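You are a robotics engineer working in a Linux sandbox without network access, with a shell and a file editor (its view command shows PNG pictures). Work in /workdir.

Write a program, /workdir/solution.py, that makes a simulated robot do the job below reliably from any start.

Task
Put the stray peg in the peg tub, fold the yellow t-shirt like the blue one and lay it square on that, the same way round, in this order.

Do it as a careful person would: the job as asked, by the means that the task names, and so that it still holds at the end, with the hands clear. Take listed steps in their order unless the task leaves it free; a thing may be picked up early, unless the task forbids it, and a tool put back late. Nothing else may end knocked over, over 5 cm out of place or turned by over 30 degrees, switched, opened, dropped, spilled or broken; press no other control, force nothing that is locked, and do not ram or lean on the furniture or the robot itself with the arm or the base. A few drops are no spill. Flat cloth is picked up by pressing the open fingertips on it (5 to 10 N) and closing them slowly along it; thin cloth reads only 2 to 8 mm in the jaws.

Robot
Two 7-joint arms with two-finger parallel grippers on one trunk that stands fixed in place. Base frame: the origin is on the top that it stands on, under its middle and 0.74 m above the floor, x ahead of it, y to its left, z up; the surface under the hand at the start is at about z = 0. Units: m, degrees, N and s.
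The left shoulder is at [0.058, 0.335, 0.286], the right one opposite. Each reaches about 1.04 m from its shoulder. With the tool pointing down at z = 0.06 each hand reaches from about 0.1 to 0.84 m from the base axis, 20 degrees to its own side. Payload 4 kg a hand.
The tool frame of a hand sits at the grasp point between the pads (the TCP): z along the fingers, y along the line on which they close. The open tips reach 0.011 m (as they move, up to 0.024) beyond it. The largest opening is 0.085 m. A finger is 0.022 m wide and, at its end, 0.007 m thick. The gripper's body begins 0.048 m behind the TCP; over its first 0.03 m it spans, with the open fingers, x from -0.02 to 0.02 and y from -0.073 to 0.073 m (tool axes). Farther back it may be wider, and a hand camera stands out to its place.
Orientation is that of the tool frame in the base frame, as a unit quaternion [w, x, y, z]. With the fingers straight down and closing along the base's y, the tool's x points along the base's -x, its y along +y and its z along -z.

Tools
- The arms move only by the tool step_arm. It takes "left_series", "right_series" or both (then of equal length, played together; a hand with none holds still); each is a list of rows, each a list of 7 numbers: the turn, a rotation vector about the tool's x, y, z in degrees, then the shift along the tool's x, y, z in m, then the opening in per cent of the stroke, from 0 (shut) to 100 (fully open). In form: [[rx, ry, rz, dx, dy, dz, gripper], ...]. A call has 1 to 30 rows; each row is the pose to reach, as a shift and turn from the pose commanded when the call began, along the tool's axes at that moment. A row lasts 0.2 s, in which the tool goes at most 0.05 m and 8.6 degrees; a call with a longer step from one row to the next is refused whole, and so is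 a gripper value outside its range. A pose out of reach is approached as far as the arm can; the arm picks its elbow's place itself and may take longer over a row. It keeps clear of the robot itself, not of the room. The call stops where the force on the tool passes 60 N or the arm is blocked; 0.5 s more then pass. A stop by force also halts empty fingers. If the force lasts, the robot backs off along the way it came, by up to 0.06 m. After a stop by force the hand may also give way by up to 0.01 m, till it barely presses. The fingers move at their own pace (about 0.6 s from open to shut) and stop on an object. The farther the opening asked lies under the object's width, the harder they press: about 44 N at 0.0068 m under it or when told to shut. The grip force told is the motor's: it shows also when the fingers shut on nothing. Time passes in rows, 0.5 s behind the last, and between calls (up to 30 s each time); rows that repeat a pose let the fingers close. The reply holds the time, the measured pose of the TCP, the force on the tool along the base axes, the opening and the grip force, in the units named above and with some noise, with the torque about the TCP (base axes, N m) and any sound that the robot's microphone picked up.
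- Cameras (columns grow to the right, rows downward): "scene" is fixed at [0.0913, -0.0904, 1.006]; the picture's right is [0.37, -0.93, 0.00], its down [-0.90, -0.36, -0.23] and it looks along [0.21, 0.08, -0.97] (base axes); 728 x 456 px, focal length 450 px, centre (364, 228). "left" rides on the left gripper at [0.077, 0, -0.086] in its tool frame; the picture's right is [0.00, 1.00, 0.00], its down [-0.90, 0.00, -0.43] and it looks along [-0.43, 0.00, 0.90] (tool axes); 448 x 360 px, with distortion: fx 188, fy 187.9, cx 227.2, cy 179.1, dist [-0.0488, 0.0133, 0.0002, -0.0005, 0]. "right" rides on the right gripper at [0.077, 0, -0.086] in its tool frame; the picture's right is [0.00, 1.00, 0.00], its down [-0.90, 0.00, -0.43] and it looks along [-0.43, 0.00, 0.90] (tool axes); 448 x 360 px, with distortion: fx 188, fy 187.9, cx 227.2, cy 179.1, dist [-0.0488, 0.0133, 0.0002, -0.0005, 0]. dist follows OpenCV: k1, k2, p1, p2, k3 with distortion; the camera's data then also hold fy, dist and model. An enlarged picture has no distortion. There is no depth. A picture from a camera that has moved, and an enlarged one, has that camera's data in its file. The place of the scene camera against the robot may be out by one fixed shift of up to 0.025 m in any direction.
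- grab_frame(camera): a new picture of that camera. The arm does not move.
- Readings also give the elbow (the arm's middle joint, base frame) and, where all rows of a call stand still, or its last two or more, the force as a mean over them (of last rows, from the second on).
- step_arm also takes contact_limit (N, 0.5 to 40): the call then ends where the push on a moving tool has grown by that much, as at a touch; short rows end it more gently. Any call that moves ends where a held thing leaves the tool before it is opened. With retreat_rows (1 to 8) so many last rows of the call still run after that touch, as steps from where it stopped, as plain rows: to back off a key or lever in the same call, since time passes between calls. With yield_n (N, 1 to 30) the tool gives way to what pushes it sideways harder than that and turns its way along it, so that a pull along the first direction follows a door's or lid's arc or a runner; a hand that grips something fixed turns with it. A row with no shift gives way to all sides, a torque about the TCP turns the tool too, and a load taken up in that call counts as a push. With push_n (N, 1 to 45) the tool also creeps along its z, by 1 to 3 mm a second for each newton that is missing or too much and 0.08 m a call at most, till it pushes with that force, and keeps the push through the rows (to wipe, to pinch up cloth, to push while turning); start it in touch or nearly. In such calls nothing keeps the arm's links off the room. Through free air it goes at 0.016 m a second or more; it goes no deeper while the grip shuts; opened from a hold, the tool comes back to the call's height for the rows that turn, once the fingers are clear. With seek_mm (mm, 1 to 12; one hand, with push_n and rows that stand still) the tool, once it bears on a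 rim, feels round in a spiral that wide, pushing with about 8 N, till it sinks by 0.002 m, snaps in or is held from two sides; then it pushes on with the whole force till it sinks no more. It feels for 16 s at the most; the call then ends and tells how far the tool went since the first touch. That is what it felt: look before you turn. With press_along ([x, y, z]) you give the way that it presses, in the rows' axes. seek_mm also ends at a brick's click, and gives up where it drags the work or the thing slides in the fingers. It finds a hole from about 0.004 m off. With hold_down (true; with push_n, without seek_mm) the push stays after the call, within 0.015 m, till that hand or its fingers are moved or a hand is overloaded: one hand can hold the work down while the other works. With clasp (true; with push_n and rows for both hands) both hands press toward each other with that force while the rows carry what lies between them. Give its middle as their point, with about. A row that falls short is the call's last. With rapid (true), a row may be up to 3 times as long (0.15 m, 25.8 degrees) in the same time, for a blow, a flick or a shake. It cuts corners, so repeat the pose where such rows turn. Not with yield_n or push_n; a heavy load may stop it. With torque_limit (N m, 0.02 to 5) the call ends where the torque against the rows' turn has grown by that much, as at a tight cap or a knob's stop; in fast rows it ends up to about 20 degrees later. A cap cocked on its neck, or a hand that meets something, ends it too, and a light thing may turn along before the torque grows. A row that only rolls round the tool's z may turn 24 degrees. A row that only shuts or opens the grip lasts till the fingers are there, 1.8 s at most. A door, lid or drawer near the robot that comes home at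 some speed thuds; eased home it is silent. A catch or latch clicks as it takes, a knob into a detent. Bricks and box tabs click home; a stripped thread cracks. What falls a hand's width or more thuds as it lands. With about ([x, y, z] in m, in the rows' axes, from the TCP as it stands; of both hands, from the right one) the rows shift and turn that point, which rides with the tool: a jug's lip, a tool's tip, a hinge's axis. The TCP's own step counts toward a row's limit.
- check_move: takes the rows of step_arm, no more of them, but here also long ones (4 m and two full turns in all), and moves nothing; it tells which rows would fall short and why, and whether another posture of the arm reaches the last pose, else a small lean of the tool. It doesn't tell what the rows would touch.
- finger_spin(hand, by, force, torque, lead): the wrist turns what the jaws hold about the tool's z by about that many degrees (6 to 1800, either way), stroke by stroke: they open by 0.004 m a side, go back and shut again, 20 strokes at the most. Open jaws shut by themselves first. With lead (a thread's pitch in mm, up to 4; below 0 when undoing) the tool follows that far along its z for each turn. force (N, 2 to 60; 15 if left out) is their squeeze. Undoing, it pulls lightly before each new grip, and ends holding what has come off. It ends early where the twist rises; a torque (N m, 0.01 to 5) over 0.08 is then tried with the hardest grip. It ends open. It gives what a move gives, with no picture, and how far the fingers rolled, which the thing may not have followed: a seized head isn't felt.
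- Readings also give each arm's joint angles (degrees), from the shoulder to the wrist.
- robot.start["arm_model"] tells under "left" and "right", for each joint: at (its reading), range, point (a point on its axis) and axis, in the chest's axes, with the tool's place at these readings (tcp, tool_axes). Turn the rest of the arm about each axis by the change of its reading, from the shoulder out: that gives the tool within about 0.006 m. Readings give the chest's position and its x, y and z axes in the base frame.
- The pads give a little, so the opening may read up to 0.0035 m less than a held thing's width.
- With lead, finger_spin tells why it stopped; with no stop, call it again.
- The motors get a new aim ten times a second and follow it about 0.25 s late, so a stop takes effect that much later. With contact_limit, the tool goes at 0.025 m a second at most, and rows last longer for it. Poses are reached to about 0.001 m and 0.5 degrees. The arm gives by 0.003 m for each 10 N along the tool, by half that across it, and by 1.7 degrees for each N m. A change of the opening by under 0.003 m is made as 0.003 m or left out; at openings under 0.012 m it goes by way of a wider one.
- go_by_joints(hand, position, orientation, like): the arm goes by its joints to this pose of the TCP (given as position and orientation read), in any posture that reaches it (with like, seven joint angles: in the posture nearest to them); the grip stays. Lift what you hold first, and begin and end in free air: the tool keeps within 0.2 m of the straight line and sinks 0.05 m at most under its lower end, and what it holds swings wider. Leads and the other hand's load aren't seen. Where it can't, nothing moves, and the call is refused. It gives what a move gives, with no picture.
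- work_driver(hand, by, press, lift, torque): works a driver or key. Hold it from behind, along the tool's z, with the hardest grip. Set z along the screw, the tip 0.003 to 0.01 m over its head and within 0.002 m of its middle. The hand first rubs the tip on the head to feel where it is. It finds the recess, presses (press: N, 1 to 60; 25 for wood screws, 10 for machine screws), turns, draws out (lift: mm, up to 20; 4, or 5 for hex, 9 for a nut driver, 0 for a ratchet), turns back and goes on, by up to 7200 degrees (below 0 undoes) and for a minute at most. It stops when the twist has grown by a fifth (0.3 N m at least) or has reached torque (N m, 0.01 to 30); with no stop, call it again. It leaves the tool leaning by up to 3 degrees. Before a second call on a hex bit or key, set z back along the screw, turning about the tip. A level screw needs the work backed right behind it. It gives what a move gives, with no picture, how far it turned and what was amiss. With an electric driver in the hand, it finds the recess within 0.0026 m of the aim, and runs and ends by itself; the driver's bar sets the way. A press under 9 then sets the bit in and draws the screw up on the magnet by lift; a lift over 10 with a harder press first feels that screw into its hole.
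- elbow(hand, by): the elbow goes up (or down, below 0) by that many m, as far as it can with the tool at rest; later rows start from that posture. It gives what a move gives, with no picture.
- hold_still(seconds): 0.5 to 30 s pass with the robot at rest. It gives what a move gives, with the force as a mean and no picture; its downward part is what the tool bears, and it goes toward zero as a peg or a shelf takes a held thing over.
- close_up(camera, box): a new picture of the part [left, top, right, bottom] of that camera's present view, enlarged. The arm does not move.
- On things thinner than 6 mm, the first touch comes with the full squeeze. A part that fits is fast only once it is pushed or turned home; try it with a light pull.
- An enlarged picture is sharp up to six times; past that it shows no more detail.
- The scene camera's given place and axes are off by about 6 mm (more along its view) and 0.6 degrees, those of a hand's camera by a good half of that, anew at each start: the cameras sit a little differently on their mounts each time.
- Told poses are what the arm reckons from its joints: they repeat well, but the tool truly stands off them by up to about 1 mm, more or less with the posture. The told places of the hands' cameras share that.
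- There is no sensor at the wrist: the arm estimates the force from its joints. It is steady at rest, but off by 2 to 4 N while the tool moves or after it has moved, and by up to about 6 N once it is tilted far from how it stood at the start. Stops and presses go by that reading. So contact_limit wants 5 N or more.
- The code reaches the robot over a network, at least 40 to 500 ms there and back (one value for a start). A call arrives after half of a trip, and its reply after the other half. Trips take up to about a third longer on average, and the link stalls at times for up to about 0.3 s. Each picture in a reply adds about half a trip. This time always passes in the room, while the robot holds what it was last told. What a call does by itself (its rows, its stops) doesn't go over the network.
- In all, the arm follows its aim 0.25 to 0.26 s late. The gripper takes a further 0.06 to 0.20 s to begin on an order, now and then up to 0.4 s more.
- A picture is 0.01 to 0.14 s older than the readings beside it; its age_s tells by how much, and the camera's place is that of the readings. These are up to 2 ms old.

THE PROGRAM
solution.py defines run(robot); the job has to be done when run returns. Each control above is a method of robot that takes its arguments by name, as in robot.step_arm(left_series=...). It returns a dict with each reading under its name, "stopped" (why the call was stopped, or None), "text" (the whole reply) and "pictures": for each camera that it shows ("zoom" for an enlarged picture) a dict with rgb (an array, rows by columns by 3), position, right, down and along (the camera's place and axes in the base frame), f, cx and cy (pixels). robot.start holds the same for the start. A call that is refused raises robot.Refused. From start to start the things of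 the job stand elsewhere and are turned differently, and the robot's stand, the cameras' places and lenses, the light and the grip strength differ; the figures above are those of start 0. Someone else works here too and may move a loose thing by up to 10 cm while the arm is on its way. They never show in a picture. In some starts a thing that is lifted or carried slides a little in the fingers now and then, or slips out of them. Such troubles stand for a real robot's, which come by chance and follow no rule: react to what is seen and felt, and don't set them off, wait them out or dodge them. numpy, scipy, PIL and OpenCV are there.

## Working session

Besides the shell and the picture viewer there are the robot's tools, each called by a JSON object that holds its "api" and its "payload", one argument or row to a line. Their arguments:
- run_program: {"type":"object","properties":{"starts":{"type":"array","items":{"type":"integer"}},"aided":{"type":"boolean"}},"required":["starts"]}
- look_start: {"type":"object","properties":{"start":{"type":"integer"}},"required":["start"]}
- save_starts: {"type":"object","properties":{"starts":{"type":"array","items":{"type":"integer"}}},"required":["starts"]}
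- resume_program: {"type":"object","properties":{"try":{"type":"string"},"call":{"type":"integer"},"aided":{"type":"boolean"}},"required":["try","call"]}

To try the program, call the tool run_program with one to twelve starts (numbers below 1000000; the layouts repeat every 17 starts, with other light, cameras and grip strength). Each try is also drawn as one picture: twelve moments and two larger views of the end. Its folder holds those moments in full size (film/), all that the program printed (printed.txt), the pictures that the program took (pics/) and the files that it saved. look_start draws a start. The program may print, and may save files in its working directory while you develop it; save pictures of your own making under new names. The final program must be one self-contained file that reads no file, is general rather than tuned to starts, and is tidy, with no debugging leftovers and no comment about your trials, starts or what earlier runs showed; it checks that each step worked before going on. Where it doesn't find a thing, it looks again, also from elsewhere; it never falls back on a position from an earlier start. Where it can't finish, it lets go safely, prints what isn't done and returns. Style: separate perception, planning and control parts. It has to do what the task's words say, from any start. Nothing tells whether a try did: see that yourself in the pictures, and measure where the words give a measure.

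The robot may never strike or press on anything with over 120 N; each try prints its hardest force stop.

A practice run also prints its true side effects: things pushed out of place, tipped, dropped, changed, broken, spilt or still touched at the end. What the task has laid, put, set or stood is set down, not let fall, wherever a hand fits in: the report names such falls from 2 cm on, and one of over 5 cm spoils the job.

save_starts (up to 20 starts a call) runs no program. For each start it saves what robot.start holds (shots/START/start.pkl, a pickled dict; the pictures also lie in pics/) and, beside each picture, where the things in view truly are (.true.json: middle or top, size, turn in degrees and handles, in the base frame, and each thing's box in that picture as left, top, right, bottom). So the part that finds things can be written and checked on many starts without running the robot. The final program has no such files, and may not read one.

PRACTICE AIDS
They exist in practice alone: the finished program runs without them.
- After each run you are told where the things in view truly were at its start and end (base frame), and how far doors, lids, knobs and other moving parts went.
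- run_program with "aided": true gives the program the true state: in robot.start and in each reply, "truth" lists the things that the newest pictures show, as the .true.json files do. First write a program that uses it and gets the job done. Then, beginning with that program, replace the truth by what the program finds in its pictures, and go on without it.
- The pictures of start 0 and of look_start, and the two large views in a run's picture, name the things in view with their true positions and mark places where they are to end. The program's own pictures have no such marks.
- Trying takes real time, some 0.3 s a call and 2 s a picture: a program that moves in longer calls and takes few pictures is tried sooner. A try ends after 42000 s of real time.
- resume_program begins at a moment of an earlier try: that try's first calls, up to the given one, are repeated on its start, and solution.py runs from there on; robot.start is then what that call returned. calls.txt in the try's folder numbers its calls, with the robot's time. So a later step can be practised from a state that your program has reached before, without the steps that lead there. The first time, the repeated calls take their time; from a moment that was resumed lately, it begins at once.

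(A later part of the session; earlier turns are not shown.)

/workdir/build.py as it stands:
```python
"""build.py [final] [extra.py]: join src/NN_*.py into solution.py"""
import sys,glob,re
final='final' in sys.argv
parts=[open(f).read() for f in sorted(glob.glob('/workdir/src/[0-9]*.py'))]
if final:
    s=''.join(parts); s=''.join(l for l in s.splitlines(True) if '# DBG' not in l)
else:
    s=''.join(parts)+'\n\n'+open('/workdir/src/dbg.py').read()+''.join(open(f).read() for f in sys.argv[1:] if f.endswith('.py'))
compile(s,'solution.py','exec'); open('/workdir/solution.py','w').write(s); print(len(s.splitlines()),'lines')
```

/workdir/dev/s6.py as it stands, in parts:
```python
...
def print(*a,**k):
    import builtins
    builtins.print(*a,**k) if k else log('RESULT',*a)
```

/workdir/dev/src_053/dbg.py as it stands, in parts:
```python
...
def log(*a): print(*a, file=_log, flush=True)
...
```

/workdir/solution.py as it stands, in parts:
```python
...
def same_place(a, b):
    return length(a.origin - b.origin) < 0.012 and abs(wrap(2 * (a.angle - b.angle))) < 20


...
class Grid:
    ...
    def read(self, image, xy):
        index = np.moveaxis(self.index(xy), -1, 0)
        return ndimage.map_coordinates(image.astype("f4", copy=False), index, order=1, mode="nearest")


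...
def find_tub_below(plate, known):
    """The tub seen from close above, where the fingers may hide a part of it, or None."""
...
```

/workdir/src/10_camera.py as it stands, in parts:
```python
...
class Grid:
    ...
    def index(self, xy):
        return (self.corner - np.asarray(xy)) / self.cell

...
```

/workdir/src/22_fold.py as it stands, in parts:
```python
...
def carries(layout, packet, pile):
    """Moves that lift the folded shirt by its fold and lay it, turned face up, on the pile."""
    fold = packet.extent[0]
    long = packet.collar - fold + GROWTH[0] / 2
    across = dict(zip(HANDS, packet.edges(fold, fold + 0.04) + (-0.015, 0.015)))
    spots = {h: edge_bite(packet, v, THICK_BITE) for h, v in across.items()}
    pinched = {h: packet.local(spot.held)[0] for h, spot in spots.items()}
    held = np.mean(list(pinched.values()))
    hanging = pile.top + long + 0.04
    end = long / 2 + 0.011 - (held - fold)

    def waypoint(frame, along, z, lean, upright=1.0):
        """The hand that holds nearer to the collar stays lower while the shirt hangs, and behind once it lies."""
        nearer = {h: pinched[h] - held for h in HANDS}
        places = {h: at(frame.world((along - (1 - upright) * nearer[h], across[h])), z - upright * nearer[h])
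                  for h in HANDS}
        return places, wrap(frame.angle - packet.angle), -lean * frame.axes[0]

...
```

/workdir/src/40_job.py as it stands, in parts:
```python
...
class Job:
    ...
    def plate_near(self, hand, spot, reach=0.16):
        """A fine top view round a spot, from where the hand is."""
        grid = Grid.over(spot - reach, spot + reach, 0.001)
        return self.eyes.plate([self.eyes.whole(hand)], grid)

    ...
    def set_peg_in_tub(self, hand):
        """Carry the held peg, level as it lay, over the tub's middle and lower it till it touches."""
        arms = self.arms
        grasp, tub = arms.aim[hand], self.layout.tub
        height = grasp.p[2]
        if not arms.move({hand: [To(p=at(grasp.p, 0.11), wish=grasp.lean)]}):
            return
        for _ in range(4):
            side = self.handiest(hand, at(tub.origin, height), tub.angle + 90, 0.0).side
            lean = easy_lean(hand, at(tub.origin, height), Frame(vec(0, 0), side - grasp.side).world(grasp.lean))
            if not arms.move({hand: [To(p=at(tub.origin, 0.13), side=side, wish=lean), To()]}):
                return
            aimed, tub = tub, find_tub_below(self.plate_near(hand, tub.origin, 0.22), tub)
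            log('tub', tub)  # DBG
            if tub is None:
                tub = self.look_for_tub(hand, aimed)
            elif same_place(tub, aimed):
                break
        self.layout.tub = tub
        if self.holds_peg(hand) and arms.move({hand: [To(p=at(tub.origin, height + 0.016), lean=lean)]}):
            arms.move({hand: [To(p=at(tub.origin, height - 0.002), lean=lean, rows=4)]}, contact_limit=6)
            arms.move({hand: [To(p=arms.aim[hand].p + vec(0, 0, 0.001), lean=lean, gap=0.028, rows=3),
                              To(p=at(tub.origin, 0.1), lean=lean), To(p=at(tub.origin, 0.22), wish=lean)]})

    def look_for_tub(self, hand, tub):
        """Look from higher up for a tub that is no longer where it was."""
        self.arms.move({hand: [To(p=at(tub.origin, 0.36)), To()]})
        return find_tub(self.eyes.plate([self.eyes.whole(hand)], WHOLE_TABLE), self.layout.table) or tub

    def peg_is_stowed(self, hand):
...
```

```bash
cd /workdir; python3 - <<'E'
import glob,re
for D in sorted(glob.glob('runs/05[67]_*')):
    L=[l.split() for l in open(D+'/calls.txt')]
    s=''.join({'step_arm':'s','close_up':'z','grab_frame':'g','check_move':'c','go_by_joints':'j','hold_still':'h'}[l[3]] for l in L)
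    k=s.index('c'); print(D[-3:],L[k][1],s[:k], '...', s[-12:])
E
python3 - <<'E'
import cv2,numpy as np
ims=[cv2.imread(f'/workdir/runs/{d}/film.png')[:600] for d in('057_start354','057_start361')]
cv2.imwrite('/workdir/pics/b.png',np.vstack(ims))
E
```

```text
340 48.4 hsggzzsjjggzzsggsggzzsgsssgsssgsjggzz ... sssggzzggsgs
341 45.9 hsggzzsjjggzzsggsggzzsgsssgsssgsggzz ... sssggzzggsgs
342 54.5 hsggzzsjjggzzsggzzsgssssggzzsgsssgsssgsggzz ... sjjggzzggsgs
343 43.3 hsggzzsjjggzzsggzzsgsssgsssgsggzz ... sjjggzzggsgs
344 50.0 hsggzzsjjggzzsggsggzzsgsssgsssgsggzz ... sssggzzggsgs
345 61.2 hsggzzsjjggzzsggzzsgsssgsgsgsgsgsgsgsgsssgsggzz ... ssggzzggsgsj
346 38.3 hsggzzsjggzzsggzzsgsssgsssgsggzz ... jggzzggsgsjj
347 38.3 hsggzzsjjggzzsggzzsgsssgsssgsggzz ... sjjggzzggsgs
348 46.7 hsggzzsjjggzzsggzzsgsssgsssgsggzz ... ssjggzzggsgs
349 41.7 hsggzzsjjggzzsggsggzzsgsssgsssgsggzz ... sjggzzggsgsj
350 42.4 hsggzzsjggzzsggzzsgsssgsssgsggzz ... ssjggzzggsgs
351 43.0 hsggzzsjjggzzsggzzsgsssgsssgsggzz ... jjggzzggsgsj
352 46.9 hsggzzsjggzzsggzzsgsssgsssgsggzz ... sjjggzzggsgs
353 52.4 hsggzzsjjsjggzzsggsggzzsgsssgsssgsjggzz ... sssggzzggsgs
354 50.9 hsggzzsjjggzzsjggsggzzsgsssgsssgsjggzz ... jjggzzggsgsj
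355 52.5 hsggzsjggzzsggzzsgsssgsssgsggzz ... sjjggzzggsgs
356 45.8 hsggzzsjjggzzsggzzsgsssgsssgsggzz ... sjjggzzggsgs
357 55.9 hsggzzsjjggzzsggsggzzsgsssgsssgsjggzz ... jjggzzggsgsj
358 39.1 hsggzzsjggzzsggsggzzsgsssgsssgsggzz ... ssggzzggsgsj
359 48.3 hsggzzsjjggzzsggzzsgsssgsgsgsssgsggzz ... sjjggzzggsgs
360 57.6 hsggzzsjjggzzsggzzsgsssgsssgsggzz ... sjjggzzggsgs
361 46.4 hsggzzsjggzzsggsggzzsgsssgsssgsggzz ... sssggzzggsgs
362 55.8 hsggzzsjggzzsggzzsgsssgsgsgsgsgsgsgsgsssgsggzz ... ssggzzggsgsj
363 40.2 hsggzzsjjggzzsggzzsgsssgsssgsggzz ... ssjggzzggsgs
```

View /workdir/pics/b.png

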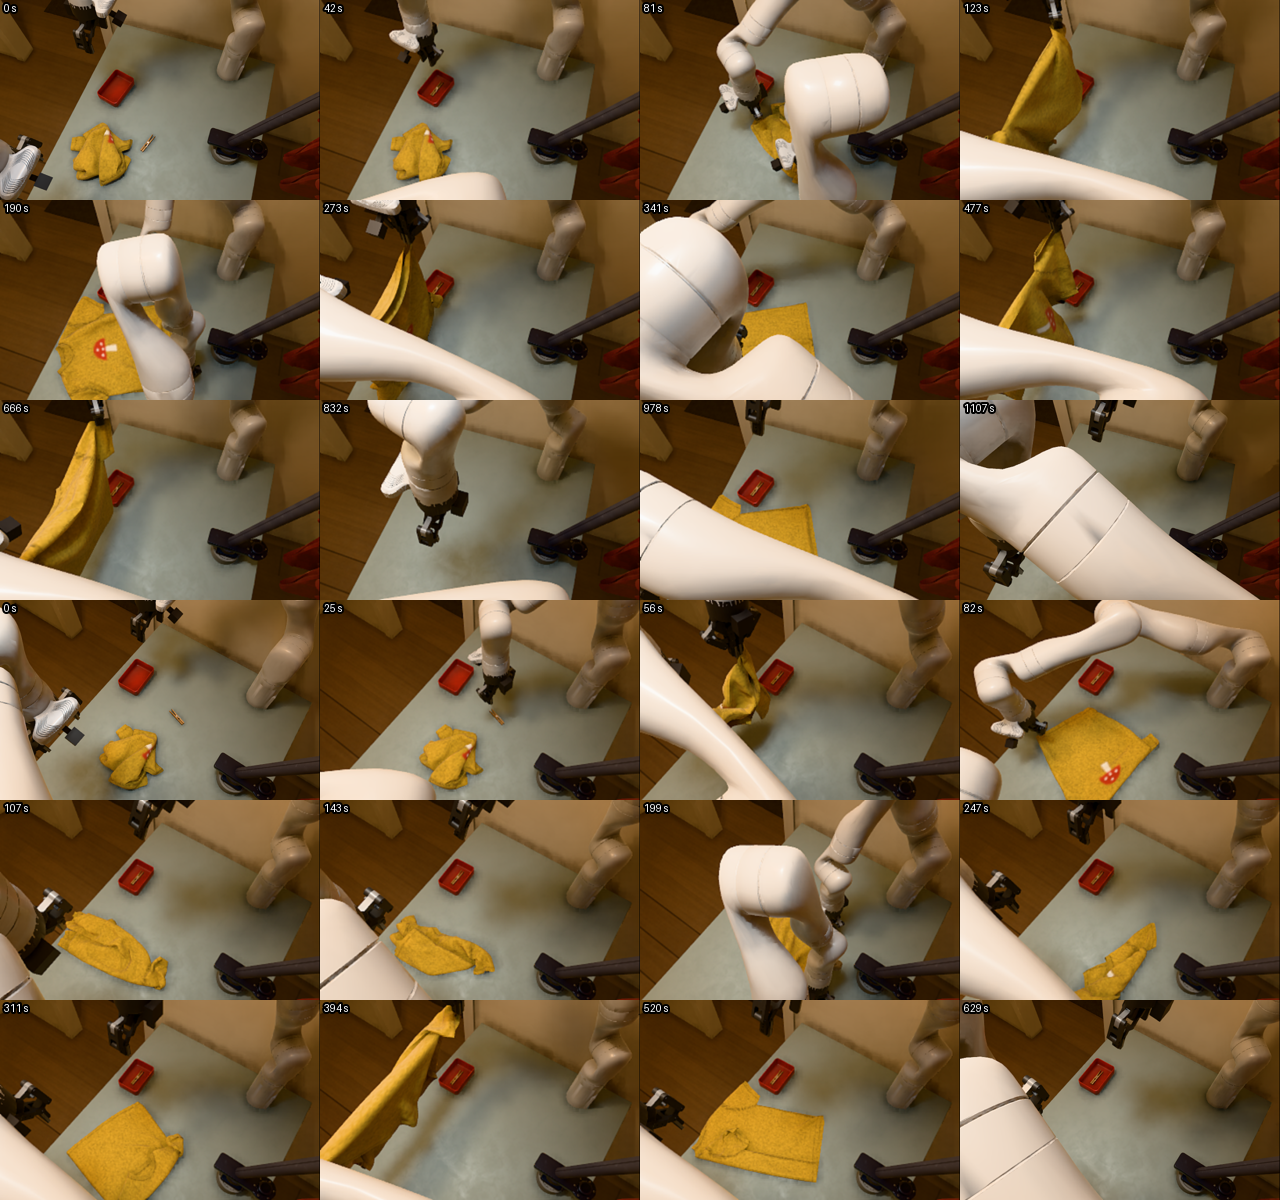

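```bash
cd /workdir; cat src/12_things.py | sed -n 1,112p; ls runs/057_start362/pics | grep png | sed -n 10,30p | tr '\n' ' '; echo; ls runs/056_start342/pics | grep png | sed -n 10,30p | tr '\n' ' '; sed -n 17,34p runs/056_start342/calls.txt | tr '\n' ';'
```

```text
def colour_gains(plates):
    """Factors for red, green and blue that give the table its usual grey in a camera's pictures."""
    table = np.concatenate([p.rgb[largest(Colours(p.rgb).grey & p.seen)] for p in plates])
    table = table[table.min(1) < 240]
    return TABLE_GREY / np.median(table, 0) if len(table) > 1000 else np.ones(3)


def table_top(plates):
    """The part of the table that the plates show, as a box; its edges run along the base's axes."""
    grid = plates[0].grid
    top = largest(sum(morph(Colours(p.rgb).grey & p.seen, cv2.MORPH_OPEN, 0.012 / grid.cell) for p in plates) > 0)
    x, y = np.where(top, np.moveaxis(grid.cells, -1, 0), np.nan)
    columns, rows = top.any(0), top.any(1)
    low = vec(-0.1, np.median(np.nanmin(y[rows], 1)))
    high = vec(np.median(np.nanmax(x[:, columns], 0)), np.percentile(np.nanmax(y[rows], 1), 75))
    return Box((low + high) / 2, 0.0, high - low)


def find_box(plate, table, colour, top, sides):
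    """The largest thing of a colour that shows whole and whose sides lie in the given range."""
    grid = plate.grid
    mask = plate.lifted(getattr(Colours(plate.rgb), colour), grid, top) > 0.5
    seen = morph(plate.lifted(plate.seen, grid, top) > 0.5, cv2.MORPH_ERODE, 2)
    mask = morph(mask & (table.distance(grid.cells) < 0.02), cv2.MORPH_CLOSE, 0.004 / grid.cell)
    for part in blobs(morph(ndimage.binary_fill_holes(mask), cv2.MORPH_OPEN, 0.008 / grid.cell), 20):
        box = enclosing_box(grid, part, top)
        fills = part.sum() * grid.cell ** 2 > 0.72 * box.size.prod()
        if fills and seen[part].all() and sides[0] < box.size[1] and box.size[0] < sides[1]:
            return box
    return None


def find_tub(plate, table):
    return find_box(plate, table, "red", 0.04, (0.07, 0.2))


def find_tub_below(plate, known):
    """The tub seen from close above, where the fingers may hide a part of it, or None."""
    grid = plate.grid
    red = plate.lifted(Colours(plate.rgb).red & plate.seen, grid, known.top) > 0.5
    red = largest(morph(ndimage.binary_fill_holes(morph(red, cv2.MORPH_CLOSE, 8)), cv2.MORPH_OPEN, 6))
    if red.sum() * grid.cell ** 2 < 0.55 * known.size.prod():
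        return None
    box = enclosing_box(grid, red, known.top)
    hidden = morph(plate.lifted(plate.seen, grid, known.top) < 0.5, cv2.MORPH_DILATE, 4) & red
    options = []
    for angle in (box.angle, box.angle + 90):
        frame = Frame(box.origin, angle)
        extent = np.ptp(frame.local(grid.cells[red]), axis=0)
        toward = frame.local(grid.cells[hidden]).mean(0) if hidden.any() else np.zeros(2)
        missing = (known.size - extent) * (np.abs(toward) > 0.25 * extent)
        misfit = np.abs(known.size - extent - excess(missing)).max() + 0.1 * excess(missing).sum()
        options.append((misfit, angle, frame.world(np.sign(toward) * excess(missing) / 2)))
    misfit, angle, origin = min(options, key=lambda option: option[0])
    return Box(origin, angle, known.size, known.top) if misfit < 0.022 else None


def find_pile(plate, table):
    """The pile with its rounded edges, which show too dark to be blue; or None."""
    face = find_box(plate, table, "blue", 0.04, (0.15, 0.32))
    return face and replace(face, size=face.size + 0.012)


def slim_things(grid, mask, allowed):
    """The peg-shaped parts of a mask that lie wholly where they are allowed to, each with its box."""
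    mask = morph(morph(mask, cv2.MORPH_CLOSE, 0.003 / grid.cell), cv2.MORPH_OPEN, 0.003 / grid.cell)
    for part in blobs(mask, 0.0005 / grid.cell ** 2):
        box = enclosing_box(grid, part, 0.01)
        fills = part.sum() * grid.cell ** 2 > 0.6 * box.size.prod()
        if fills and allowed[part].all() and 0.055 < box.size[0] < 0.1 and 0.008 < box.size[1] < 0.032:
            yield part, replace(box, angle=bearing(np.linalg.eigh(np.cov(grid.cells[part].T))[1][:, 1]))


def find_peg(plate, table):
    """The wooden peg where it lies on the bare table, or None. Its tone sets it off, also in shade."""
    grid, colours = plate.grid, Colours(plate.lifted(plate.rgb, plate.grid, 0.007))
    tone = colours.warm - 0.2 * colours.deep
    bare = (colours.grey & plate.seen).astype("f4")
    tone = tone - blur(tone * bare, 0.025 / grid.cell) / (blur(bare, 0.025 / grid.cell) + 1e-4)
    allowed = morph(plate.seen, cv2.MORPH_ERODE, 0.008 / grid.cell) & (table.distance(grid.cells) < 0)
    allowed &= from_robot(grid.cells) > 0.005
    coloured = (colours.yellow & (colours.vivid > 2.2)) | colours.red | colours.blue
    coloured = morph(morph(coloured, cv2.MORPH_OPEN, 0.005 / grid.cell), cv2.MORPH_DILATE, 0.003 / grid.cell)
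    plain = (colours.grey | (np.abs(tone) < 0.08)) & ~coloured
    best, peg = 0.1, None
    for least in (0.07, 0.1, 0.13):
        for part, box in slim_things(grid, (tone > least) & ~coloured, allowed):
            rim = np.abs(box.distance(grid.cells) - 0.009) < 0.003
            clutter = 0.3 * (1 - plain[rim].mean()) + 0.05 * (1 - colours.grey[rim].mean())
            misfit = 5 * excess(box.size[1] - 0.02) + 2 * abs(box.size[0] - 0.072)
            merit = min(0.2, np.median(tone[part])) - clutter - misfit
            log('   cand', least, box.origin.round(3), box.size.round(3), np.median(tone[part]).round(2), plain[rim].mean().round(2), colours.grey[rim].mean().round(2), merit.round(2))  # DBG
            if merit > best:
                best, peg = merit, box
    return peg


def peg_in_tub(plate, tub):
    """Whether a peg-sized bar lies in the tub that is more yellow than the red floor on both its sides."""
    grid = plate.grid
    r, g, b = np.moveaxis(plate.rgb, -1, 0)
    hue = blur(plate.lifted((g - b) / np.maximum(r - b, 25) * plate.seen, grid, 0.012), 0.003 / grid.cell)
    middles = grid.cells[::2, ::2][tub.distance(grid.cells[::2, ::2]) < -0.008]
    pattern = np.array(list(itertools.product(np.linspace(-0.024, 0.024, 5), (0, -0.015, 0.015))))
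    contrast = 0.0
    for angle in range(0, 180, 10):
        hues = grid.read(hue, middles[:, None] + Frame(vec(0, 0), angle).world(pattern)).reshape(-1, 5, 3)
        contrast = np.max(np.sort(hues[..., 0] - hues[..., 1:].max(-1))[:, 1], initial=contrast)
    log('  peg in tub %.2f' % contrast)  # DBG
    return contrast > 0.09
012_zoom.png 013_zoom.png 016_left.png 017_right.png 018_zoom.png 019_zoom.png 021_right.png 026_right.png 029_right.png 031_right.png 033_right.png 036_right.png 038_right.png 040_right.png 043_right.png 048_right.png 050_left.png 051_right.png 052_zoom.png 053_zoom.png 069_left.png 
014_zoom.png 015_zoom.png 018_left.png 019_right.png 020_zoom.png 021_zoom.png 023_right.png 030_left.png 031_right.png 032_zoom.png 033_zoom.png 035_right.png 040_right.png 045_right.png 048_left.png 049_right.png 050_zoom.png 051_zoom.png 066_left.png 067_right.png 068_zoom.png 17 19.8 s close_up;18 19.9 s close_up;19 23.1 s step_arm;20 23.2 s grab_frame;21 26.7 s step_arm;22 28.2 s step_arm;23 29.4 s step_arm;24 32.5 s step_arm;25 32.6 s grab_frame;26 32.8 s grab_frame;27 33.2 s close_up;28 33.4 s close_up;29 36.8 s step_arm;30 37.0 s grab_frame;31 40.5 s step_arm;32 41.5 s step_arm;33 44.2 s step_arm;34 44.3 s grab_frame;
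```

```bash
cd /workdir; ls runs/057_start359/pics | grep png | sed -n 16,24p | tr '\n' ' '; echo; ls runs/056_start345/pics | grep png | sed -n 16,24p | tr '\n' ' '; python3 - <<'E'
import cv2,numpy as np,glob
def P(d): return sorted(glob.glob(f'/workdir/runs/{d}/pics/*.png'))
fs=[f'/workdir/runs/056_start342/pics/{n}_right.png' for n in('023','035','045')]+[f'/workdir/runs/057_start362/pics/{n}_right.png' for n in('026','029','048')]+[P('056_start345')[17],P('057_start359')[17],P('057_start359')[19]]
ims=[]
for f in fs:
    a=cv2.resize(cv2.imread(f),(448,360)); cv2.putText(a,f.split('start')[1],(4,16),0,.55,(255,255,255),1); ims.append(a)
cv2.imwrite('/workdir/pics/b.png',np.vstack([np.hstack(ims[i:i+3]) for i in (0,3,6)]))
E
sed -n 36,130p runs/057_start361/calls.txt | awk '{printf "%s:%s ", $2, substr($4,1,2)}'
```

```text
023_right.png 028_right.png 031_right.png 033_right.png 038_right.png 041_left.png 042_right.png 043_zoom.png 044_zoom.png 
023_right.png 028_right.png 031_right.png 033_right.png 035_right.png 038_right.png 040_right.png 043_right.png 045_right.png 46.4:ch 49.7:st 52.3:st 55.9:st 62.0:st 67.9:st 70.2:st 71.4:st 74.3:st 74.6:gr 74.9:gr 75.6:cl 76.1:cl 78.0:ch 81.6:st 84.9:st 88.4:st 91.4:st 94.0:st 100.9:st 103.1:st 104.2:st 107.2:st 109.3:go 111.1:go 111.3:gr 111.7:gr 112.3:cl 112.7:cl 114.1:ch 116.2:st 118.8:st 122.5:st 125.8:st 128.4:st 135.4:st 137.6:st 138.5:st 141.3:st 143.2:go 144.2:go 144.4:gr 144.8:gr 145.5:cl 145.9:cl 147.4:ch 149.9:st 152.5:st 156.1:st 159.9:st 165.8:st 168.7:st 169.8:st 173.8:st 176.0:go 176.3:gr 176.7:gr 177.3:cl 177.7:cl 179.4:ch 182.5:st 185.9:st 189.7:st 192.1:st 198.6:st 201.0:st 202.2:st 205.3:st 205.5:gr 205.9:gr 207.7:st 209.7:go 209.9:gr 210.3:gr 211.0:cl 211.3:cl 211.8:cl 212.1:cl 213.7:ch 217.5:st 221.4:st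 225.5:st 228.9:st 234.3:st 236.6:st 237.7:st 240.8:st 245.8:go 246.1:gr 246.5:gr 247.1:cl 247.5:cl 249.1:ch 251.4:st 254.0:st 
```

View /workdir/pics/b.png

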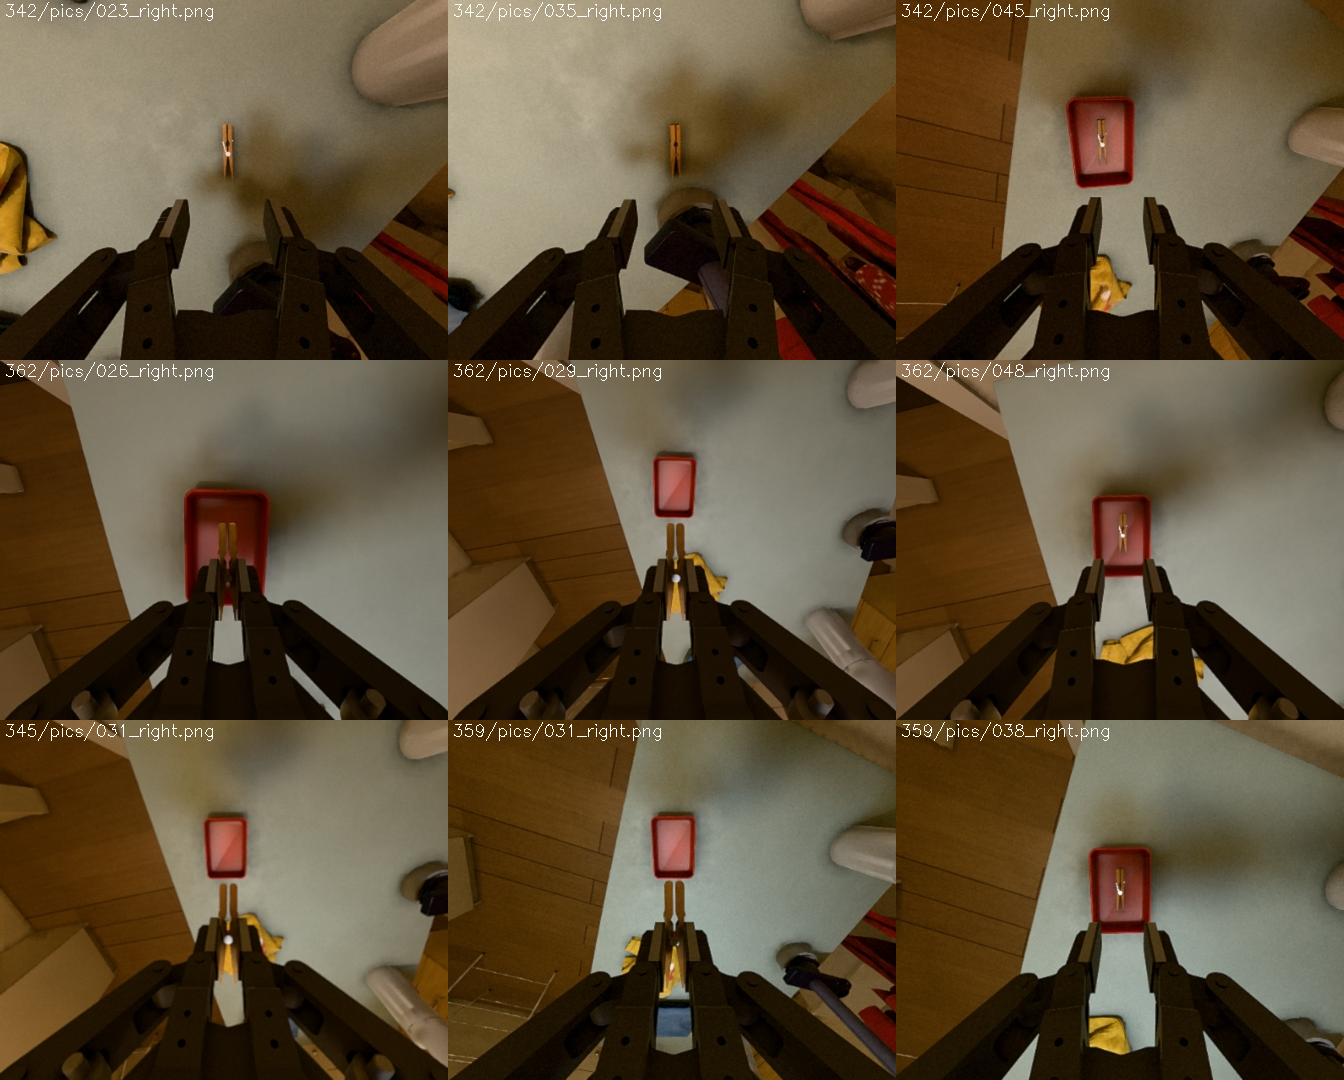

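```bash
cd /workdir; cp solution.py dev/final_057.py; python3 - <<'E'
def sub(f,a,b):
    s=open(f).read(); assert s.count(a)==1,(f,a); open(f,'w').write(s.replace(a,b))
sub('src/22_fold.py','end = long / 2 + 0.011 - (held - fold)','end = long / 2 + 0.007 - (held - fold)')
sub('src/40_job.py','''            aimed, tub = tub, find_tub_below(self.plate_near(hand, tub.origin, 0.22), tub)
            log('tub', tub)  # DBG
            if tub is None:
                tub = self.look_for_tub(hand, aimed)
            elif same_place(tub, aimed):
                break
''','''            found = find_tub_below(self.plate_near(hand, tub.origin, 0.22), tub) or self.look_for_tub(hand, tub)
            log('tub', found)  # DBG
            aimed, tub = tub, found or tub
            if found and same_place(found, aimed):
                break
''')
sub('src/40_job.py','''        """Look from higher up for a tub that is no longer where it was."""''','''        """Look from higher up for a tub that does not show where it was; returns it, or None."""''')
sub('src/40_job.py','''WHOLE_TABLE), self.layout.table) or tub
''','''WHOLE_TABLE), self.layout.table)
''')
E
python3 build.py final; python3 dev/lint.py; diff dev/final_057.py solution.py; awk 'length>120' solution.py | wc -l; md5sum solution.py
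```

```text
2257 lines
unused var smoothed_costs {'out'}
undefined set()
1525c1525
<     end = long / 2 + 0.011 - (held - fold)
---
>     end = long / 2 + 0.007 - (held - fold)
1893,1896c1893,1895
<             aimed, tub = tub, find_tub_below(self.plate_near(hand, tub.origin, 0.22), tub)
<             if tub is None:
<                 tub = self.look_for_tub(hand, aimed)
<             elif same_place(tub, aimed):
---
>             found = find_tub_below(self.plate_near(hand, tub.origin, 0.22), tub) or self.look_for_tub(hand, tub)
>             aimed, tub = tub, found or tub
>             if found and same_place(found, aimed):
1905c1904
<         """Look from higher up for a tub that is no longer where it was."""
---
>         """Look from higher up for a tub that does not show where it was; returns it, or None."""
1907c1906
<         return find_tub(self.eyes.plate([self.eyes.whole(hand)], WHOLE_TABLE), self.layout.table) or tub
---
>         return find_tub(self.eyes.plate([self.eyes.whole(hand)], WHOLE_TABLE), self.layout.table)
0
b1f5bda6a820d091fb8759b1ccadb80a  solution.py
```

{"api": "run_program", "payload": {
  "starts": [364,365,366,367,368,369,370,371,372,373,378,379]
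}}

```text
start 364: the program ran to its end; ended at 310 s after 156 calls; force stops 0; side effects: none; picture: runs/058_start364/film.png
truly, at the start (base frame, m): stray peg middle [0.114, -0.088, 0.005], turned -159.0 degrees; peg tub top [0.327, -0.102, 0.004], turned 55.0 degrees; yellow t-shirt middle [0.331, 0.202, 0.022], its own corners (two of the hem, then the upper outer ends) [[0.382, 0.216, 0.005], [0.364, 0.204, 0.002], [0.286, 0.253, 0.001], [0.427, 0.137, 0.001]], the middle of its top edge [0.291, 0.151, 0.002], 23% lying open; peg tub middle [0.327, -0.102, 0.02], turned 55.0 degrees; folded blue t-shirt middle [0.313, 0.511, 0.031], turned 87.0 degrees; folded green t-shirt middle [0.314, 0.523, 0.01], turned 84.0 degrees
truly, at the end (base frame, m): stray peg middle [0.332, -0.096, 0.009], turned -125.0 degrees; peg tub top [0.327, -0.102, 0.004], turned 55.0 degrees; yellow t-shirt middle [0.329, 0.515, 0.059], its own corners (two of the hem, then the upper outer ends) [[0.27, 0.47, 0.05], [0.248, 0.56, 0.045], [0.264, 0.466, 0.066], [0.287, 0.505, 0.042]], the middle of its top edge [0.212, 0.546, 0.043], 27% lying open
Done: the peg is in the tub and the yellow t-shirt lies folded on the blue one.

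start 365: the program ran to its end; ended at 272 s after 161 calls; force stops 0; side effects: none; picture: runs/058_start365/film.png
truly, at the start (base frame, m): stray peg middle [0.335, -0.024, 0.005], turned 78.0 degrees; peg tub top [0.469, -0.197, 0.004], turned 91.0 degrees; yellow t-shirt middle [0.465, 0.144, 0.022], its own corners (two of the hem, then the upper outer ends) [[0.512, 0.167, 0.005], [0.497, 0.153, 0.002], [0.412, 0.186, 0.001], [0.57, 0.097, 0.001]], the middle of its top edge [0.434, 0.087, 0.002], 23% lying open; folded blue t-shirt middle [0.4, 0.362, 0.031], turned 84.0 degrees; peg tub middle [0.469, -0.197, 0.02], turned 91.0 degrees; folded green t-shirt middle [0.402, 0.376, 0.01], turned 81.0 degrees
truly, at the end (base frame, m): stray peg middle [0.468, -0.202, 0.009], turned 90.0 degrees; peg tub top [0.469, -0.197, 0.004], turned 91.0 degrees; yellow t-shirt middle [0.414, 0.359, 0.057], its own corners (two of the hem, then the upper outer ends) [[0.338, 0.347, 0.051], [0.349, 0.406, 0.049], [0.364, 0.354, 0.078], [0.36, 0.386, 0.05]], the middle of its top edge [0.293, 0.358, 0.044], 28% lying open
Done: the peg is in the tub and the yellow t-shirt lies folded on the blue one.

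start 366: the program ran to its end; ended at 291 s after 163 calls; force stops 0; side effects: none; picture: runs/058_start366/film.png
truly, at the start (base frame, m): stray peg middle [0.228, -0.028, 0.005], turned 23.0 degrees; peg tub top [0.472, -0.079, 0.004], turned 55.0 degrees; yellow t-shirt middle [0.365, 0.179, 0.022], its own corners (two of the hem, then the upper outer ends) [[0.417, 0.178, 0.005], [0.397, 0.172, 0.002], [0.336, 0.24, 0.001], [0.438, 0.089, 0.001]], the middle of its top edge [0.311, 0.141, 0.002], 23% lying open; peg tub middle [0.472, -0.079, 0.02], turned 55.0 degrees; folded blue t-shirt middle [0.31, 0.526, 0.031], turned 75.0 degrees; folded green t-shirt middle [0.314, 0.535, 0.01], turned 72.0 degrees
truly, at the end (base frame, m): stray peg middle [0.472, -0.08, 0.009], turned 55.0 degrees; peg tub top [0.472, -0.079, 0.004], turned 55.0 degrees; yellow t-shirt middle [0.319, 0.532, 0.055], its own corners (two of the hem, then the upper outer ends) [[0.284, 0.479, 0.06], [0.267, 0.602, 0.056], [0.244, 0.558, 0.045], [0.276, 0.565, 0.048]], the middle of its top edge [0.2, 0.573, 0.042], 30% lying open
Done: the peg is in the tub and the yellow t-shirt lies folded on the blue one.

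start 367: the program ran to its end; ended at 356 s after 158 calls; force stops 0; side effects: none; picture: runs/058_start367/film.png
truly, at the start (base frame, m): stray peg middle [0.327, -0.015, 0.005], turned 157.0 degrees; peg tub top [0.473, -0.218, 0.004], turned 59.0 degrees; yellow t-shirt middle [0.465, 0.177, 0.022], its own corners (two of the hem, then the upper outer ends) [[0.515, 0.192, 0.005], [0.498, 0.18, 0.002], [0.419, 0.227, 0.001], [0.562, 0.114, 0.001]], the middle of its top edge [0.425, 0.125, 0.002], 23% lying open; peg tub middle [0.473, -0.218, 0.02], turned 59.0 degrees; folded blue t-shirt middle [0.316, 0.416, 0.031], turned 84.0 degrees; folded green t-shirt middle [0.318, 0.43, 0.01], turned 81.0 degrees
truly, at the end (base frame, m): stray peg middle [0.474, -0.215, 0.009], turned -121.0 degrees; peg tub top [0.473, -0.218, 0.004], turned 59.0 degrees; yellow t-shirt middle [0.327, 0.417, 0.057], its own corners (two of the hem, then the upper outer ends) [[0.252, 0.396, 0.051], [0.262, 0.462, 0.046], [0.252, 0.397, 0.064], [0.268, 0.435, 0.062]], the middle of its top edge [0.209, 0.44, 0.043], 29% lying open
Done: the peg is in the tub and the yellow t-shirt lies folded on the blue one.

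start 368: the program ran to its end; ended at 375 s after 216 calls; force stops 0; side effects: none; picture: runs/058_start368/film.png
truly, at the start (base frame, m): stray peg middle [0.104, -0.005, 0.005], turned -100.0 degrees; peg tub top [0.346, -0.098, 0.004], turned -102.0 degrees; yellow t-shirt middle [0.315, 0.165, 0.022], its own corners (two of the hem, then the upper outer ends) [[0.367, 0.159, 0.005], [0.347, 0.155, 0.002], [0.292, 0.229, 0.001], [0.381, 0.069, 0.001]], the middle of its top edge [0.259, 0.132, 0.002], 23% lying open; folded blue t-shirt middle [0.324, 0.46, 0.031], turned 118.0 degrees; folded green t-shirt middle [0.322, 0.471, 0.01], turned 116.0 degrees; peg tub middle [0.346, -0.098, 0.02], turned -102.0 degrees
truly, at the end (base frame, m): stray peg middle [0.351, -0.097, 0.009], turned -102.0 degrees; peg tub top [0.353, -0.101, 0.004], turned -99.0 degrees; yellow t-shirt middle [0.343, 0.478, 0.057], its own corners (two of the hem, then the upper outer ends) [[0.284, 0.403, 0.047], [0.248, 0.454, 0.067], [0.303, 0.454, 0.062], [0.296, 0.474, 0.049]], the middle of its top edge [0.246, 0.426, 0.05], 27% lying open
Done: the peg is in the tub and the yellow t-shirt lies folded on the blue one.

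start 369: the program ran to its end; ended at 471 s after 245 calls; force stops 0; side effects: none; picture: runs/058_start369/film.png
truly, at the start (base frame, m): stray peg middle [0.337, -0.089, 0.005], turned 159.0 degrees; peg tub top [0.538, -0.273, 0.004], turned 118.0 degrees; yellow t-shirt middle [0.424, 0.049, 0.022], its own corners (two of the hem, then the upper outer ends) [[0.476, 0.047, 0.005], [0.456, 0.041, 0.002], [0.395, 0.111, 0.001], [0.496, -0.042, 0.001]], the middle of its top edge [0.37, 0.012, 0.002], 23% lying open; peg tub middle [0.538, -0.273, 0.02], turned 118.0 degrees; folded blue t-shirt middle [0.44, 0.26, 0.031], turned 108.0 degrees; folded green t-shirt middle [0.438, 0.264, 0.01], turned 105.0 degrees
truly, at the end (base frame, m): stray peg middle [0.539, -0.276, 0.009], turned 119.0 degrees; peg tub top [0.538, -0.273, 0.004], turned 118.0 degrees; yellow t-shirt middle [0.445, 0.26, 0.058], its own corners (two of the hem, then the upper outer ends) [[0.365, 0.195, 0.054], [0.351, 0.264, 0.057], [0.384, 0.216, 0.066], [0.397, 0.29, 0.07]], the middle of its top edge [0.341, 0.229, 0.043], 27% lying open
Done: the peg is in the tub and the yellow t-shirt lies folded on the blue one.

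start 370: the program ran to its end; ended at 341 s after 155 calls; force stops 0; side effects: none; picture: runs/058_start370/film.png
truly, at the start (base frame, m): stray peg middle [0.368, -0.135, 0.005], turned 58.0 degrees; peg tub top [0.406, -0.301, 0.004], turned 75.0 degrees; yellow t-shirt middle [0.422, 0.146, 0.022], its own corners (two of the hem, then the upper outer ends) [[0.47, 0.167, 0.005], [0.455, 0.153, 0.002], [0.371, 0.191, 0.001], [0.526, 0.095, 0.001]], the middle of its top edge [0.389, 0.09, 0.002], 23% lying open; peg tub middle [0.406, -0.301, 0.02], turned 75.0 degrees; folded blue t-shirt middle [0.316, 0.39, 0.031], turned 76.0 degrees; folded green t-shirt middle [0.32, 0.4, 0.01], turned 74.0 degrees
truly, at the end (base frame, m): stray peg middle [0.404, -0.309, 0.009], turned 75.0 degrees; peg tub top [0.406, -0.301, 0.004], turned 75.0 degrees; yellow t-shirt middle [0.325, 0.388, 0.056], its own corners (two of the hem, then the upper outer ends) [[0.246, 0.38, 0.05], [0.249, 0.463, 0.046], [0.271, 0.372, 0.074], [0.271, 0.429, 0.051]], the middle of its top edge [0.216, 0.418, 0.043], 28% lying open
Done: the peg is in the tub and the yellow t-shirt lies folded on the blue one.

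start 371: the program ran to its end; ended at 353 s after 162 calls; force stops 0; side effects: none; picture: runs/058_start371/film.png
truly, at the start (base frame, m): stray peg middle [0.267, 0.063, 0.005], turned 72.0 degrees; peg tub top [0.454, -0.102, 0.004], turned 77.0 degrees; yellow t-shirt middle [0.401, 0.154, 0.022], its own corners (two of the hem, then the upper outer ends) [[0.446, 0.181, 0.005], [0.433, 0.165, 0.002], [0.344, 0.19, 0.001], [0.511, 0.117, 0.001]], the middle of its top edge [0.376, 0.094, 0.002], 23% lying open; peg tub middle [0.454, -0.102, 0.02], turned 77.0 degrees; folded blue t-shirt middle [0.305, 0.532, 0.031], turned 61.0 degrees
truly, at the end (base frame, m): stray peg middle [0.452, -0.105, 0.009], turned 76.0 degrees; peg tub top [0.454, -0.102, 0.004], turned 77.0 degrees; yellow t-shirt middle [0.316, 0.531, 0.059], its own corners (two of the hem, then the upper outer ends) [[0.25, 0.546, 0.046], [0.272, 0.592, 0.05], [0.268, 0.528, 0.071], [0.286, 0.575, 0.068]], the middle of its top edge [0.217, 0.597, 0.043], 27% lying open
Done: the peg is in the tub and the yellow t-shirt lies folded on the blue one.

start 372: the program ran to its end; ended at 297 s after 147 calls; force stops 0; side effects: none; picture: runs/058_start372/film.png
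truly, at the start (base frame, m): stray peg middle [0.281, -0.307, 0.005], turned 38.0 degrees; peg tub top [0.485, -0.406, 0.004], turned 90.0 degrees; yellow t-shirt middle [0.375, -0.073, 0.022], its own corners (two of the hem, then the upper outer ends) [[0.428, -0.072, 0.005], [0.408, -0.078, 0.002], [0.345, -0.012, 0.001], [0.451, -0.16, 0.001]], the middle of its top edge [0.323, -0.112, 0.002], 23% lying open; peg tub middle [0.485, -0.406, 0.02], turned 90.0 degrees; folded blue t-shirt middle [0.378, 0.251, 0.031], turned 123.0 degrees
truly, at the end (base frame, m): stray peg middle [0.487, -0.407, 0.009], turned 90.0 degrees; peg tub top [0.485, -0.406, 0.004], turned 90.0 degrees; yellow t-shirt middle [0.383, 0.251, 0.057], its own corners (two of the hem, then the upper outer ends) [[0.324, 0.185, 0.045], [0.301, 0.254, 0.045], [0.366, 0.19, 0.066], [0.316, 0.267, 0.06]], the middle of its top edge [0.288, 0.181, 0.042], 28% lying open
Done: the peg is in the tub and the yellow t-shirt lies folded on the blue one.

start 373: the program ran to its end; ended at 309 s after 156 calls; force stops 0; side effects: none; picture: runs/058_start373/film.png
truly, at the start (base frame, m): stray peg middle [0.293, -0.005, 0.005], turned -109.0 degrees; peg tub top [0.39, -0.185, 0.004], turned 95.0 degrees; yellow t-shirt middle [0.357, 0.214, 0.022], its own corners (two of the hem, then the upper outer ends) [[0.408, 0.228, 0.005], [0.39, 0.216, 0.002], [0.313, 0.265, 0.001], [0.452, 0.148, 0.001]], the middle of its top edge [0.316, 0.163, 0.002], 23% lying open; peg tub middle [0.39, -0.185, 0.02], turned 95.0 degrees; folded blue t-shirt middle [0.394, 0.489, 0.031], turned 110.0 degrees; folded green t-shirt middle [0.392, 0.495, 0.01], turned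 108.0 degrees
truly, at the end (base frame, m): stray peg middle [0.391, -0.183, 0.009], turned -84.0 degrees; peg tub top [0.39, -0.185, 0.004], turned 95.0 degrees; yellow t-shirt middle [0.409, 0.494, 0.057], its own corners (two of the hem, then the upper outer ends) [[0.375, 0.44, 0.049], [0.326, 0.495, 0.048], [0.36, 0.455, 0.061], [0.36, 0.487, 0.054]], the middle of its top edge [0.292, 0.452, 0.043], 29% lying open
Done: the peg is in the tub and the yellow t-shirt lies folded on the blue one.

start 378: the program ran to its end; ended at 283 s after 146 calls; force stops 0; side effects: none; picture: runs/058_start378/film.png
truly, at the start (base frame, m): stray peg middle [0.272, -0.082, 0.005], turned 164.0 degrees; peg tub top [0.491, -0.127, 0.004], turned 92.0 degrees; yellow t-shirt middle [0.312, 0.137, 0.022], its own corners (two of the hem, then the upper outer ends) [[0.364, 0.137, 0.005], [0.344, 0.131, 0.002], [0.283, 0.199, 0.001], [0.385, 0.048, 0.001]], the middle of its top edge [0.258, 0.1, 0.002], 23% lying open; peg tub middle [0.491, -0.127, 0.02], turned 92.0 degrees
truly, at the end (base frame, m): stray peg middle [0.492, -0.131, 0.009], turned 93.0 degrees; peg tub top [0.491, -0.127, 0.004], turned 92.0 degrees; yellow t-shirt middle [0.281, 0.519, 0.057], its own corners (two of the hem, then the upper outer ends) [[0.211, 0.513, 0.05], [0.243, 0.598, 0.049], [0.22, 0.496, 0.064], [0.249, 0.545, 0.052]], the middle of its top edge [0.174, 0.577, 0.043], 29% lying open
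Done: the peg is in the tub and the yellow t-shirt lies folded on the blue one.

start 379: the program ran to its end; ended at 581 s after 257 calls; force stops 0; side effects: none; picture: runs/058_start379/film.png
truly, at the start (base frame, m): stray peg middle [0.254, -0.136, 0.005], turned -48.0 degrees; peg tub top [0.477, -0.192, 0.004], turned 79.0 degrees; yellow t-shirt middle [0.481, 0.109, 0.022], its own corners (two of the hem, then the upper outer ends) [[0.532, 0.1, 0.005], [0.512, 0.097, 0.002], [0.462, 0.174, 0.001], [0.54, 0.009, 0.001]], the middle of its top edge [0.422, 0.08, 0.002], 23% lying open; peg tub middle [0.477, -0.192, 0.02], turned 79.0 degrees
truly, at the end (base frame, m): stray peg middle [0.478, -0.192, 0.009], turned -102.0 degrees; peg tub top [0.477, -0.192, 0.004], turned 79.0 degrees; yellow t-shirt middle [0.454, 0.5, 0.057], its own corners (two of the hem, then the upper outer ends) [[0.374, 0.489, 0.053], [0.391, 0.566, 0.047], [0.399, 0.504, 0.07], [0.413, 0.502, 0.049]], the middle of its top edge [0.344, 0.536, 0.043], 28% lying open
Done: the peg is in the tub and the yellow t-shirt lies folded on the blue one.
```

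```bash
cd /workdir/dev; python3 t81.py 058; python3 verify.py 058; cd ..; python3 - <<'E'
import glob,re
for D in sorted(glob.glob('runs/058_*')):
    L=[l.split() for l in open(D+'/calls.txt')]
    s=''.join({'step_arm':'s','close_up':'z','grab_frame':'g','check_move':'c','go_by_joints':'j','hold_still':'h'}[l[3]] for l in L)
    k=s.index('c'); print(D[-3:],L[k][1],s[:k], '...', s[-12:])
E
```

```text
364 7 [ 4. -1.] 0.6 [224. 185.] 0.046 [ 0.     0.012 -0.015]
365 8 [2. 1.] 0.4 [232. 193.] 0.041 [0.001 0.002 0.003]
366 9 [ 1. -0.] 0.4 [230. 190.] 0.035 [-0.005 -0.003  0.001]
367 10 [ 3. -1.] -0.0 [228. 189.] 0.039 [-0.     0.004 -0.007]
368 11 [4. 2.] 2.1 [228. 190.] 0.04 [ 0.001  0.002 -0.004]
369 12 [ 0. -0.] 1.0 [228. 190.] 0.039 [ 0.003 -0.002 -0.   ]
370 13 [3. 1.] 0.9 [230. 192.] 0.04 [0.001 0.003 0.002]
371 14 [2. 0.] 1.0 [231. 189.] 0.043 [-0.002  0.005  0.003]
372 15 [1. 1.] 1.3 [229. 190.] 0.039 [-0.003 -0.002  0.003]
373 16 [ 1. -2.] 1.2 [228. 188.] 0.039 [ 0.001  0.001 -0.003]
378 4 [ 2. -0.] 0.3 [230. 190.] 0.04 [ 0.001 -0.     0.002]
379 5 [2. 0.] 0.1 [230. 190.] 0.037 [-0.004 -0.002  0.   ]
364 edges mm [16  6 -5  8] size -10.0 -13.0 len=0.4 wid=0.9 sid=0.4 squ=0.1 edg=0.7 wid=0.6 tur=0.1 sla=0.0 col=0.7 smo=0.8 | 3 2 7 10 9 13 12 8 6 3 3 3
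365 edges mm [-2  8  5 -4] size 9.0 9.0 len=0.3 wid=0.0 sid=0.3 squ=0.3 edg=0.3 wid=0.2 tur=0.1 sla=0.3 col=0.4 smo=0.7 | 2 2 7 8 10 12 12 9 6 3 3 4
366 edges mm [-7  6  9  1] size 13.0 8.0 len=0.5 wid=0.3 sid=0.5 squ=0.4 edg=0.7 wid=0.1 tur=0.2 sla=0.3 col=0.6 smo=0.6 | 3 2 6 8 10 14 13 9 6 3 3 4
367 edges mm [ 4  5 10  2] size 1.0 9.0 len=0.0 wid=0.1 sid=0.3 squ=0.4 edg=0.4 wid=0.2 tur=0.2 sla=0.3 col=0.1 smo=0.6 | 2 2 6 11 10 13 11 10 7 3 2 4
368 edges mm [15 18 10 -1] size 2.0 11.0 len=0.1 wid=0.4 sid=0.5 squ=0.4 edg=0.8 wid=0.1 tur=0.5 sla=1.0 col=0.2 smo=0.7 | 2 2 4 9 7 8 11 11 10 12 12 9 6 3 3 3
369 edges mm [-2 -7  6 -2] size -6.0 8.0 len=0.2 wid=0.2 sid=0.6 squ=0.2 edg=0.3 wid=0.2 tur=0.1 sla=0.0 col=0.1 smo=0.6 | 2 2 8 9 9 11 13 12 10 10 10 14 12 10 6 3 3 3
370 edges mm [  2   1   7 -10] size -1.0 16.0 len=0.0 wid=0.2 sid=0.4 squ=0.2 edg=0.3 wid=0.5 tur=0.2 sla=0.1 col=0.1 smo=0.6 | 2 2 7 9 10 14 12 10 7 3 2 4
371 edges mm [-7  0  5  6] size 7.0 -2.0 len=0.3 wid=0.7 sid=0.7 squ=0.2 edg=0.6 wid=0.2 tur=0.0 sla=0.1 col=0.1 smo=0.8 | 2 2 6 9 10 14 13 10 7 3 3 3
372 edges mm [-8 -7 -8 -4] size 1.0 -4.0 len=0.0 wid=0.5 sid=0.4 squ=0.1 edg=0.5 wid=0.3 tur=0.2 sla=0.2 col=0.2 smo=0.6 | 2 2 9 9 14 12 10 7 3 3 3
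373 edges mm [-1  7  0 -9] size 8.0 9.0 len=0.2 wid=0.1 sid=0.6 squ=0.3 edg=0.4 wid=0.3 tur=0.2 sla=0.7 col=0.0 smo=0.7 | 3 3 6 9 10 13 13 10 7 3 3 4
378 edges mm [ 2  5 11 -1] size 3.0 12.0 len=0.1 wid=0.1 sid=0.5 squ=0.3 edg=0.5 wid=0.4 tur=0.0 sla=0.1 col=0.1 smo=0.7 | 2 2 10 9 14 12 10 7 3 3 4
379 edges mm [-3 -1  5  1] size 1.0 5.0 len=0.0 wid=0.3 sid=0.4 squ=0.2 edg=0.5 wid=0.1 tur=0.1 sla=0.0 col=0.1 smo=0.7 | 2 2 8 4 6 8 3 8 10 14 8 13 13 10 7 3 3 3
364 44.8 hsggzzsjggzzsggzzsgsssgsssgsggzz ... ssjggzzggsgs
365 38.8 hsggzzsjjggzzsggzzsgsssgsssgsggzz ... sjjggzzggsgs
366 43.8 hsggzzsjjggzzsggzzsgsssgsssgsggzz ... sjggzzggsgsj
367 58.4 hsggzzsjjggzzsggzzsgsssgsssgsggzz ... ssjggzzggsgs
368 38.5 hsggzzsjggzzsggzzsgsssgsssgsjggzz ... sjjggzzggsgs
369 39.4 hsggzzsjggzzsggzzsgsssgsssgsggzz ... jjggzzggsgsj
370 53.9 hsggzzsggzzsjggzzsgsssgsssgsjggzz ... sssggzzggsgs
371 65.0 hsggzzsjjggzzsggsggzzsgsssgsssgsjggzz ... jjggzzggsgsj
372 42.4 hsggzsjggzzsggzzsgsssgsssgsggzz ... sjjggzzggsgs
373 48.0 hsggzzsjjggzzsggzzsgsssgsssgsggzz ... sjjggzzggsgs
378 49.9 hsggzzsjjggzzsggsggzzsgsssgsssgsggzz ... sssggzzggsgs
379 53.3 hsggzzsjggzzsggzzsgsssgsgsssgsggzz ... sssggzzggsgs
```

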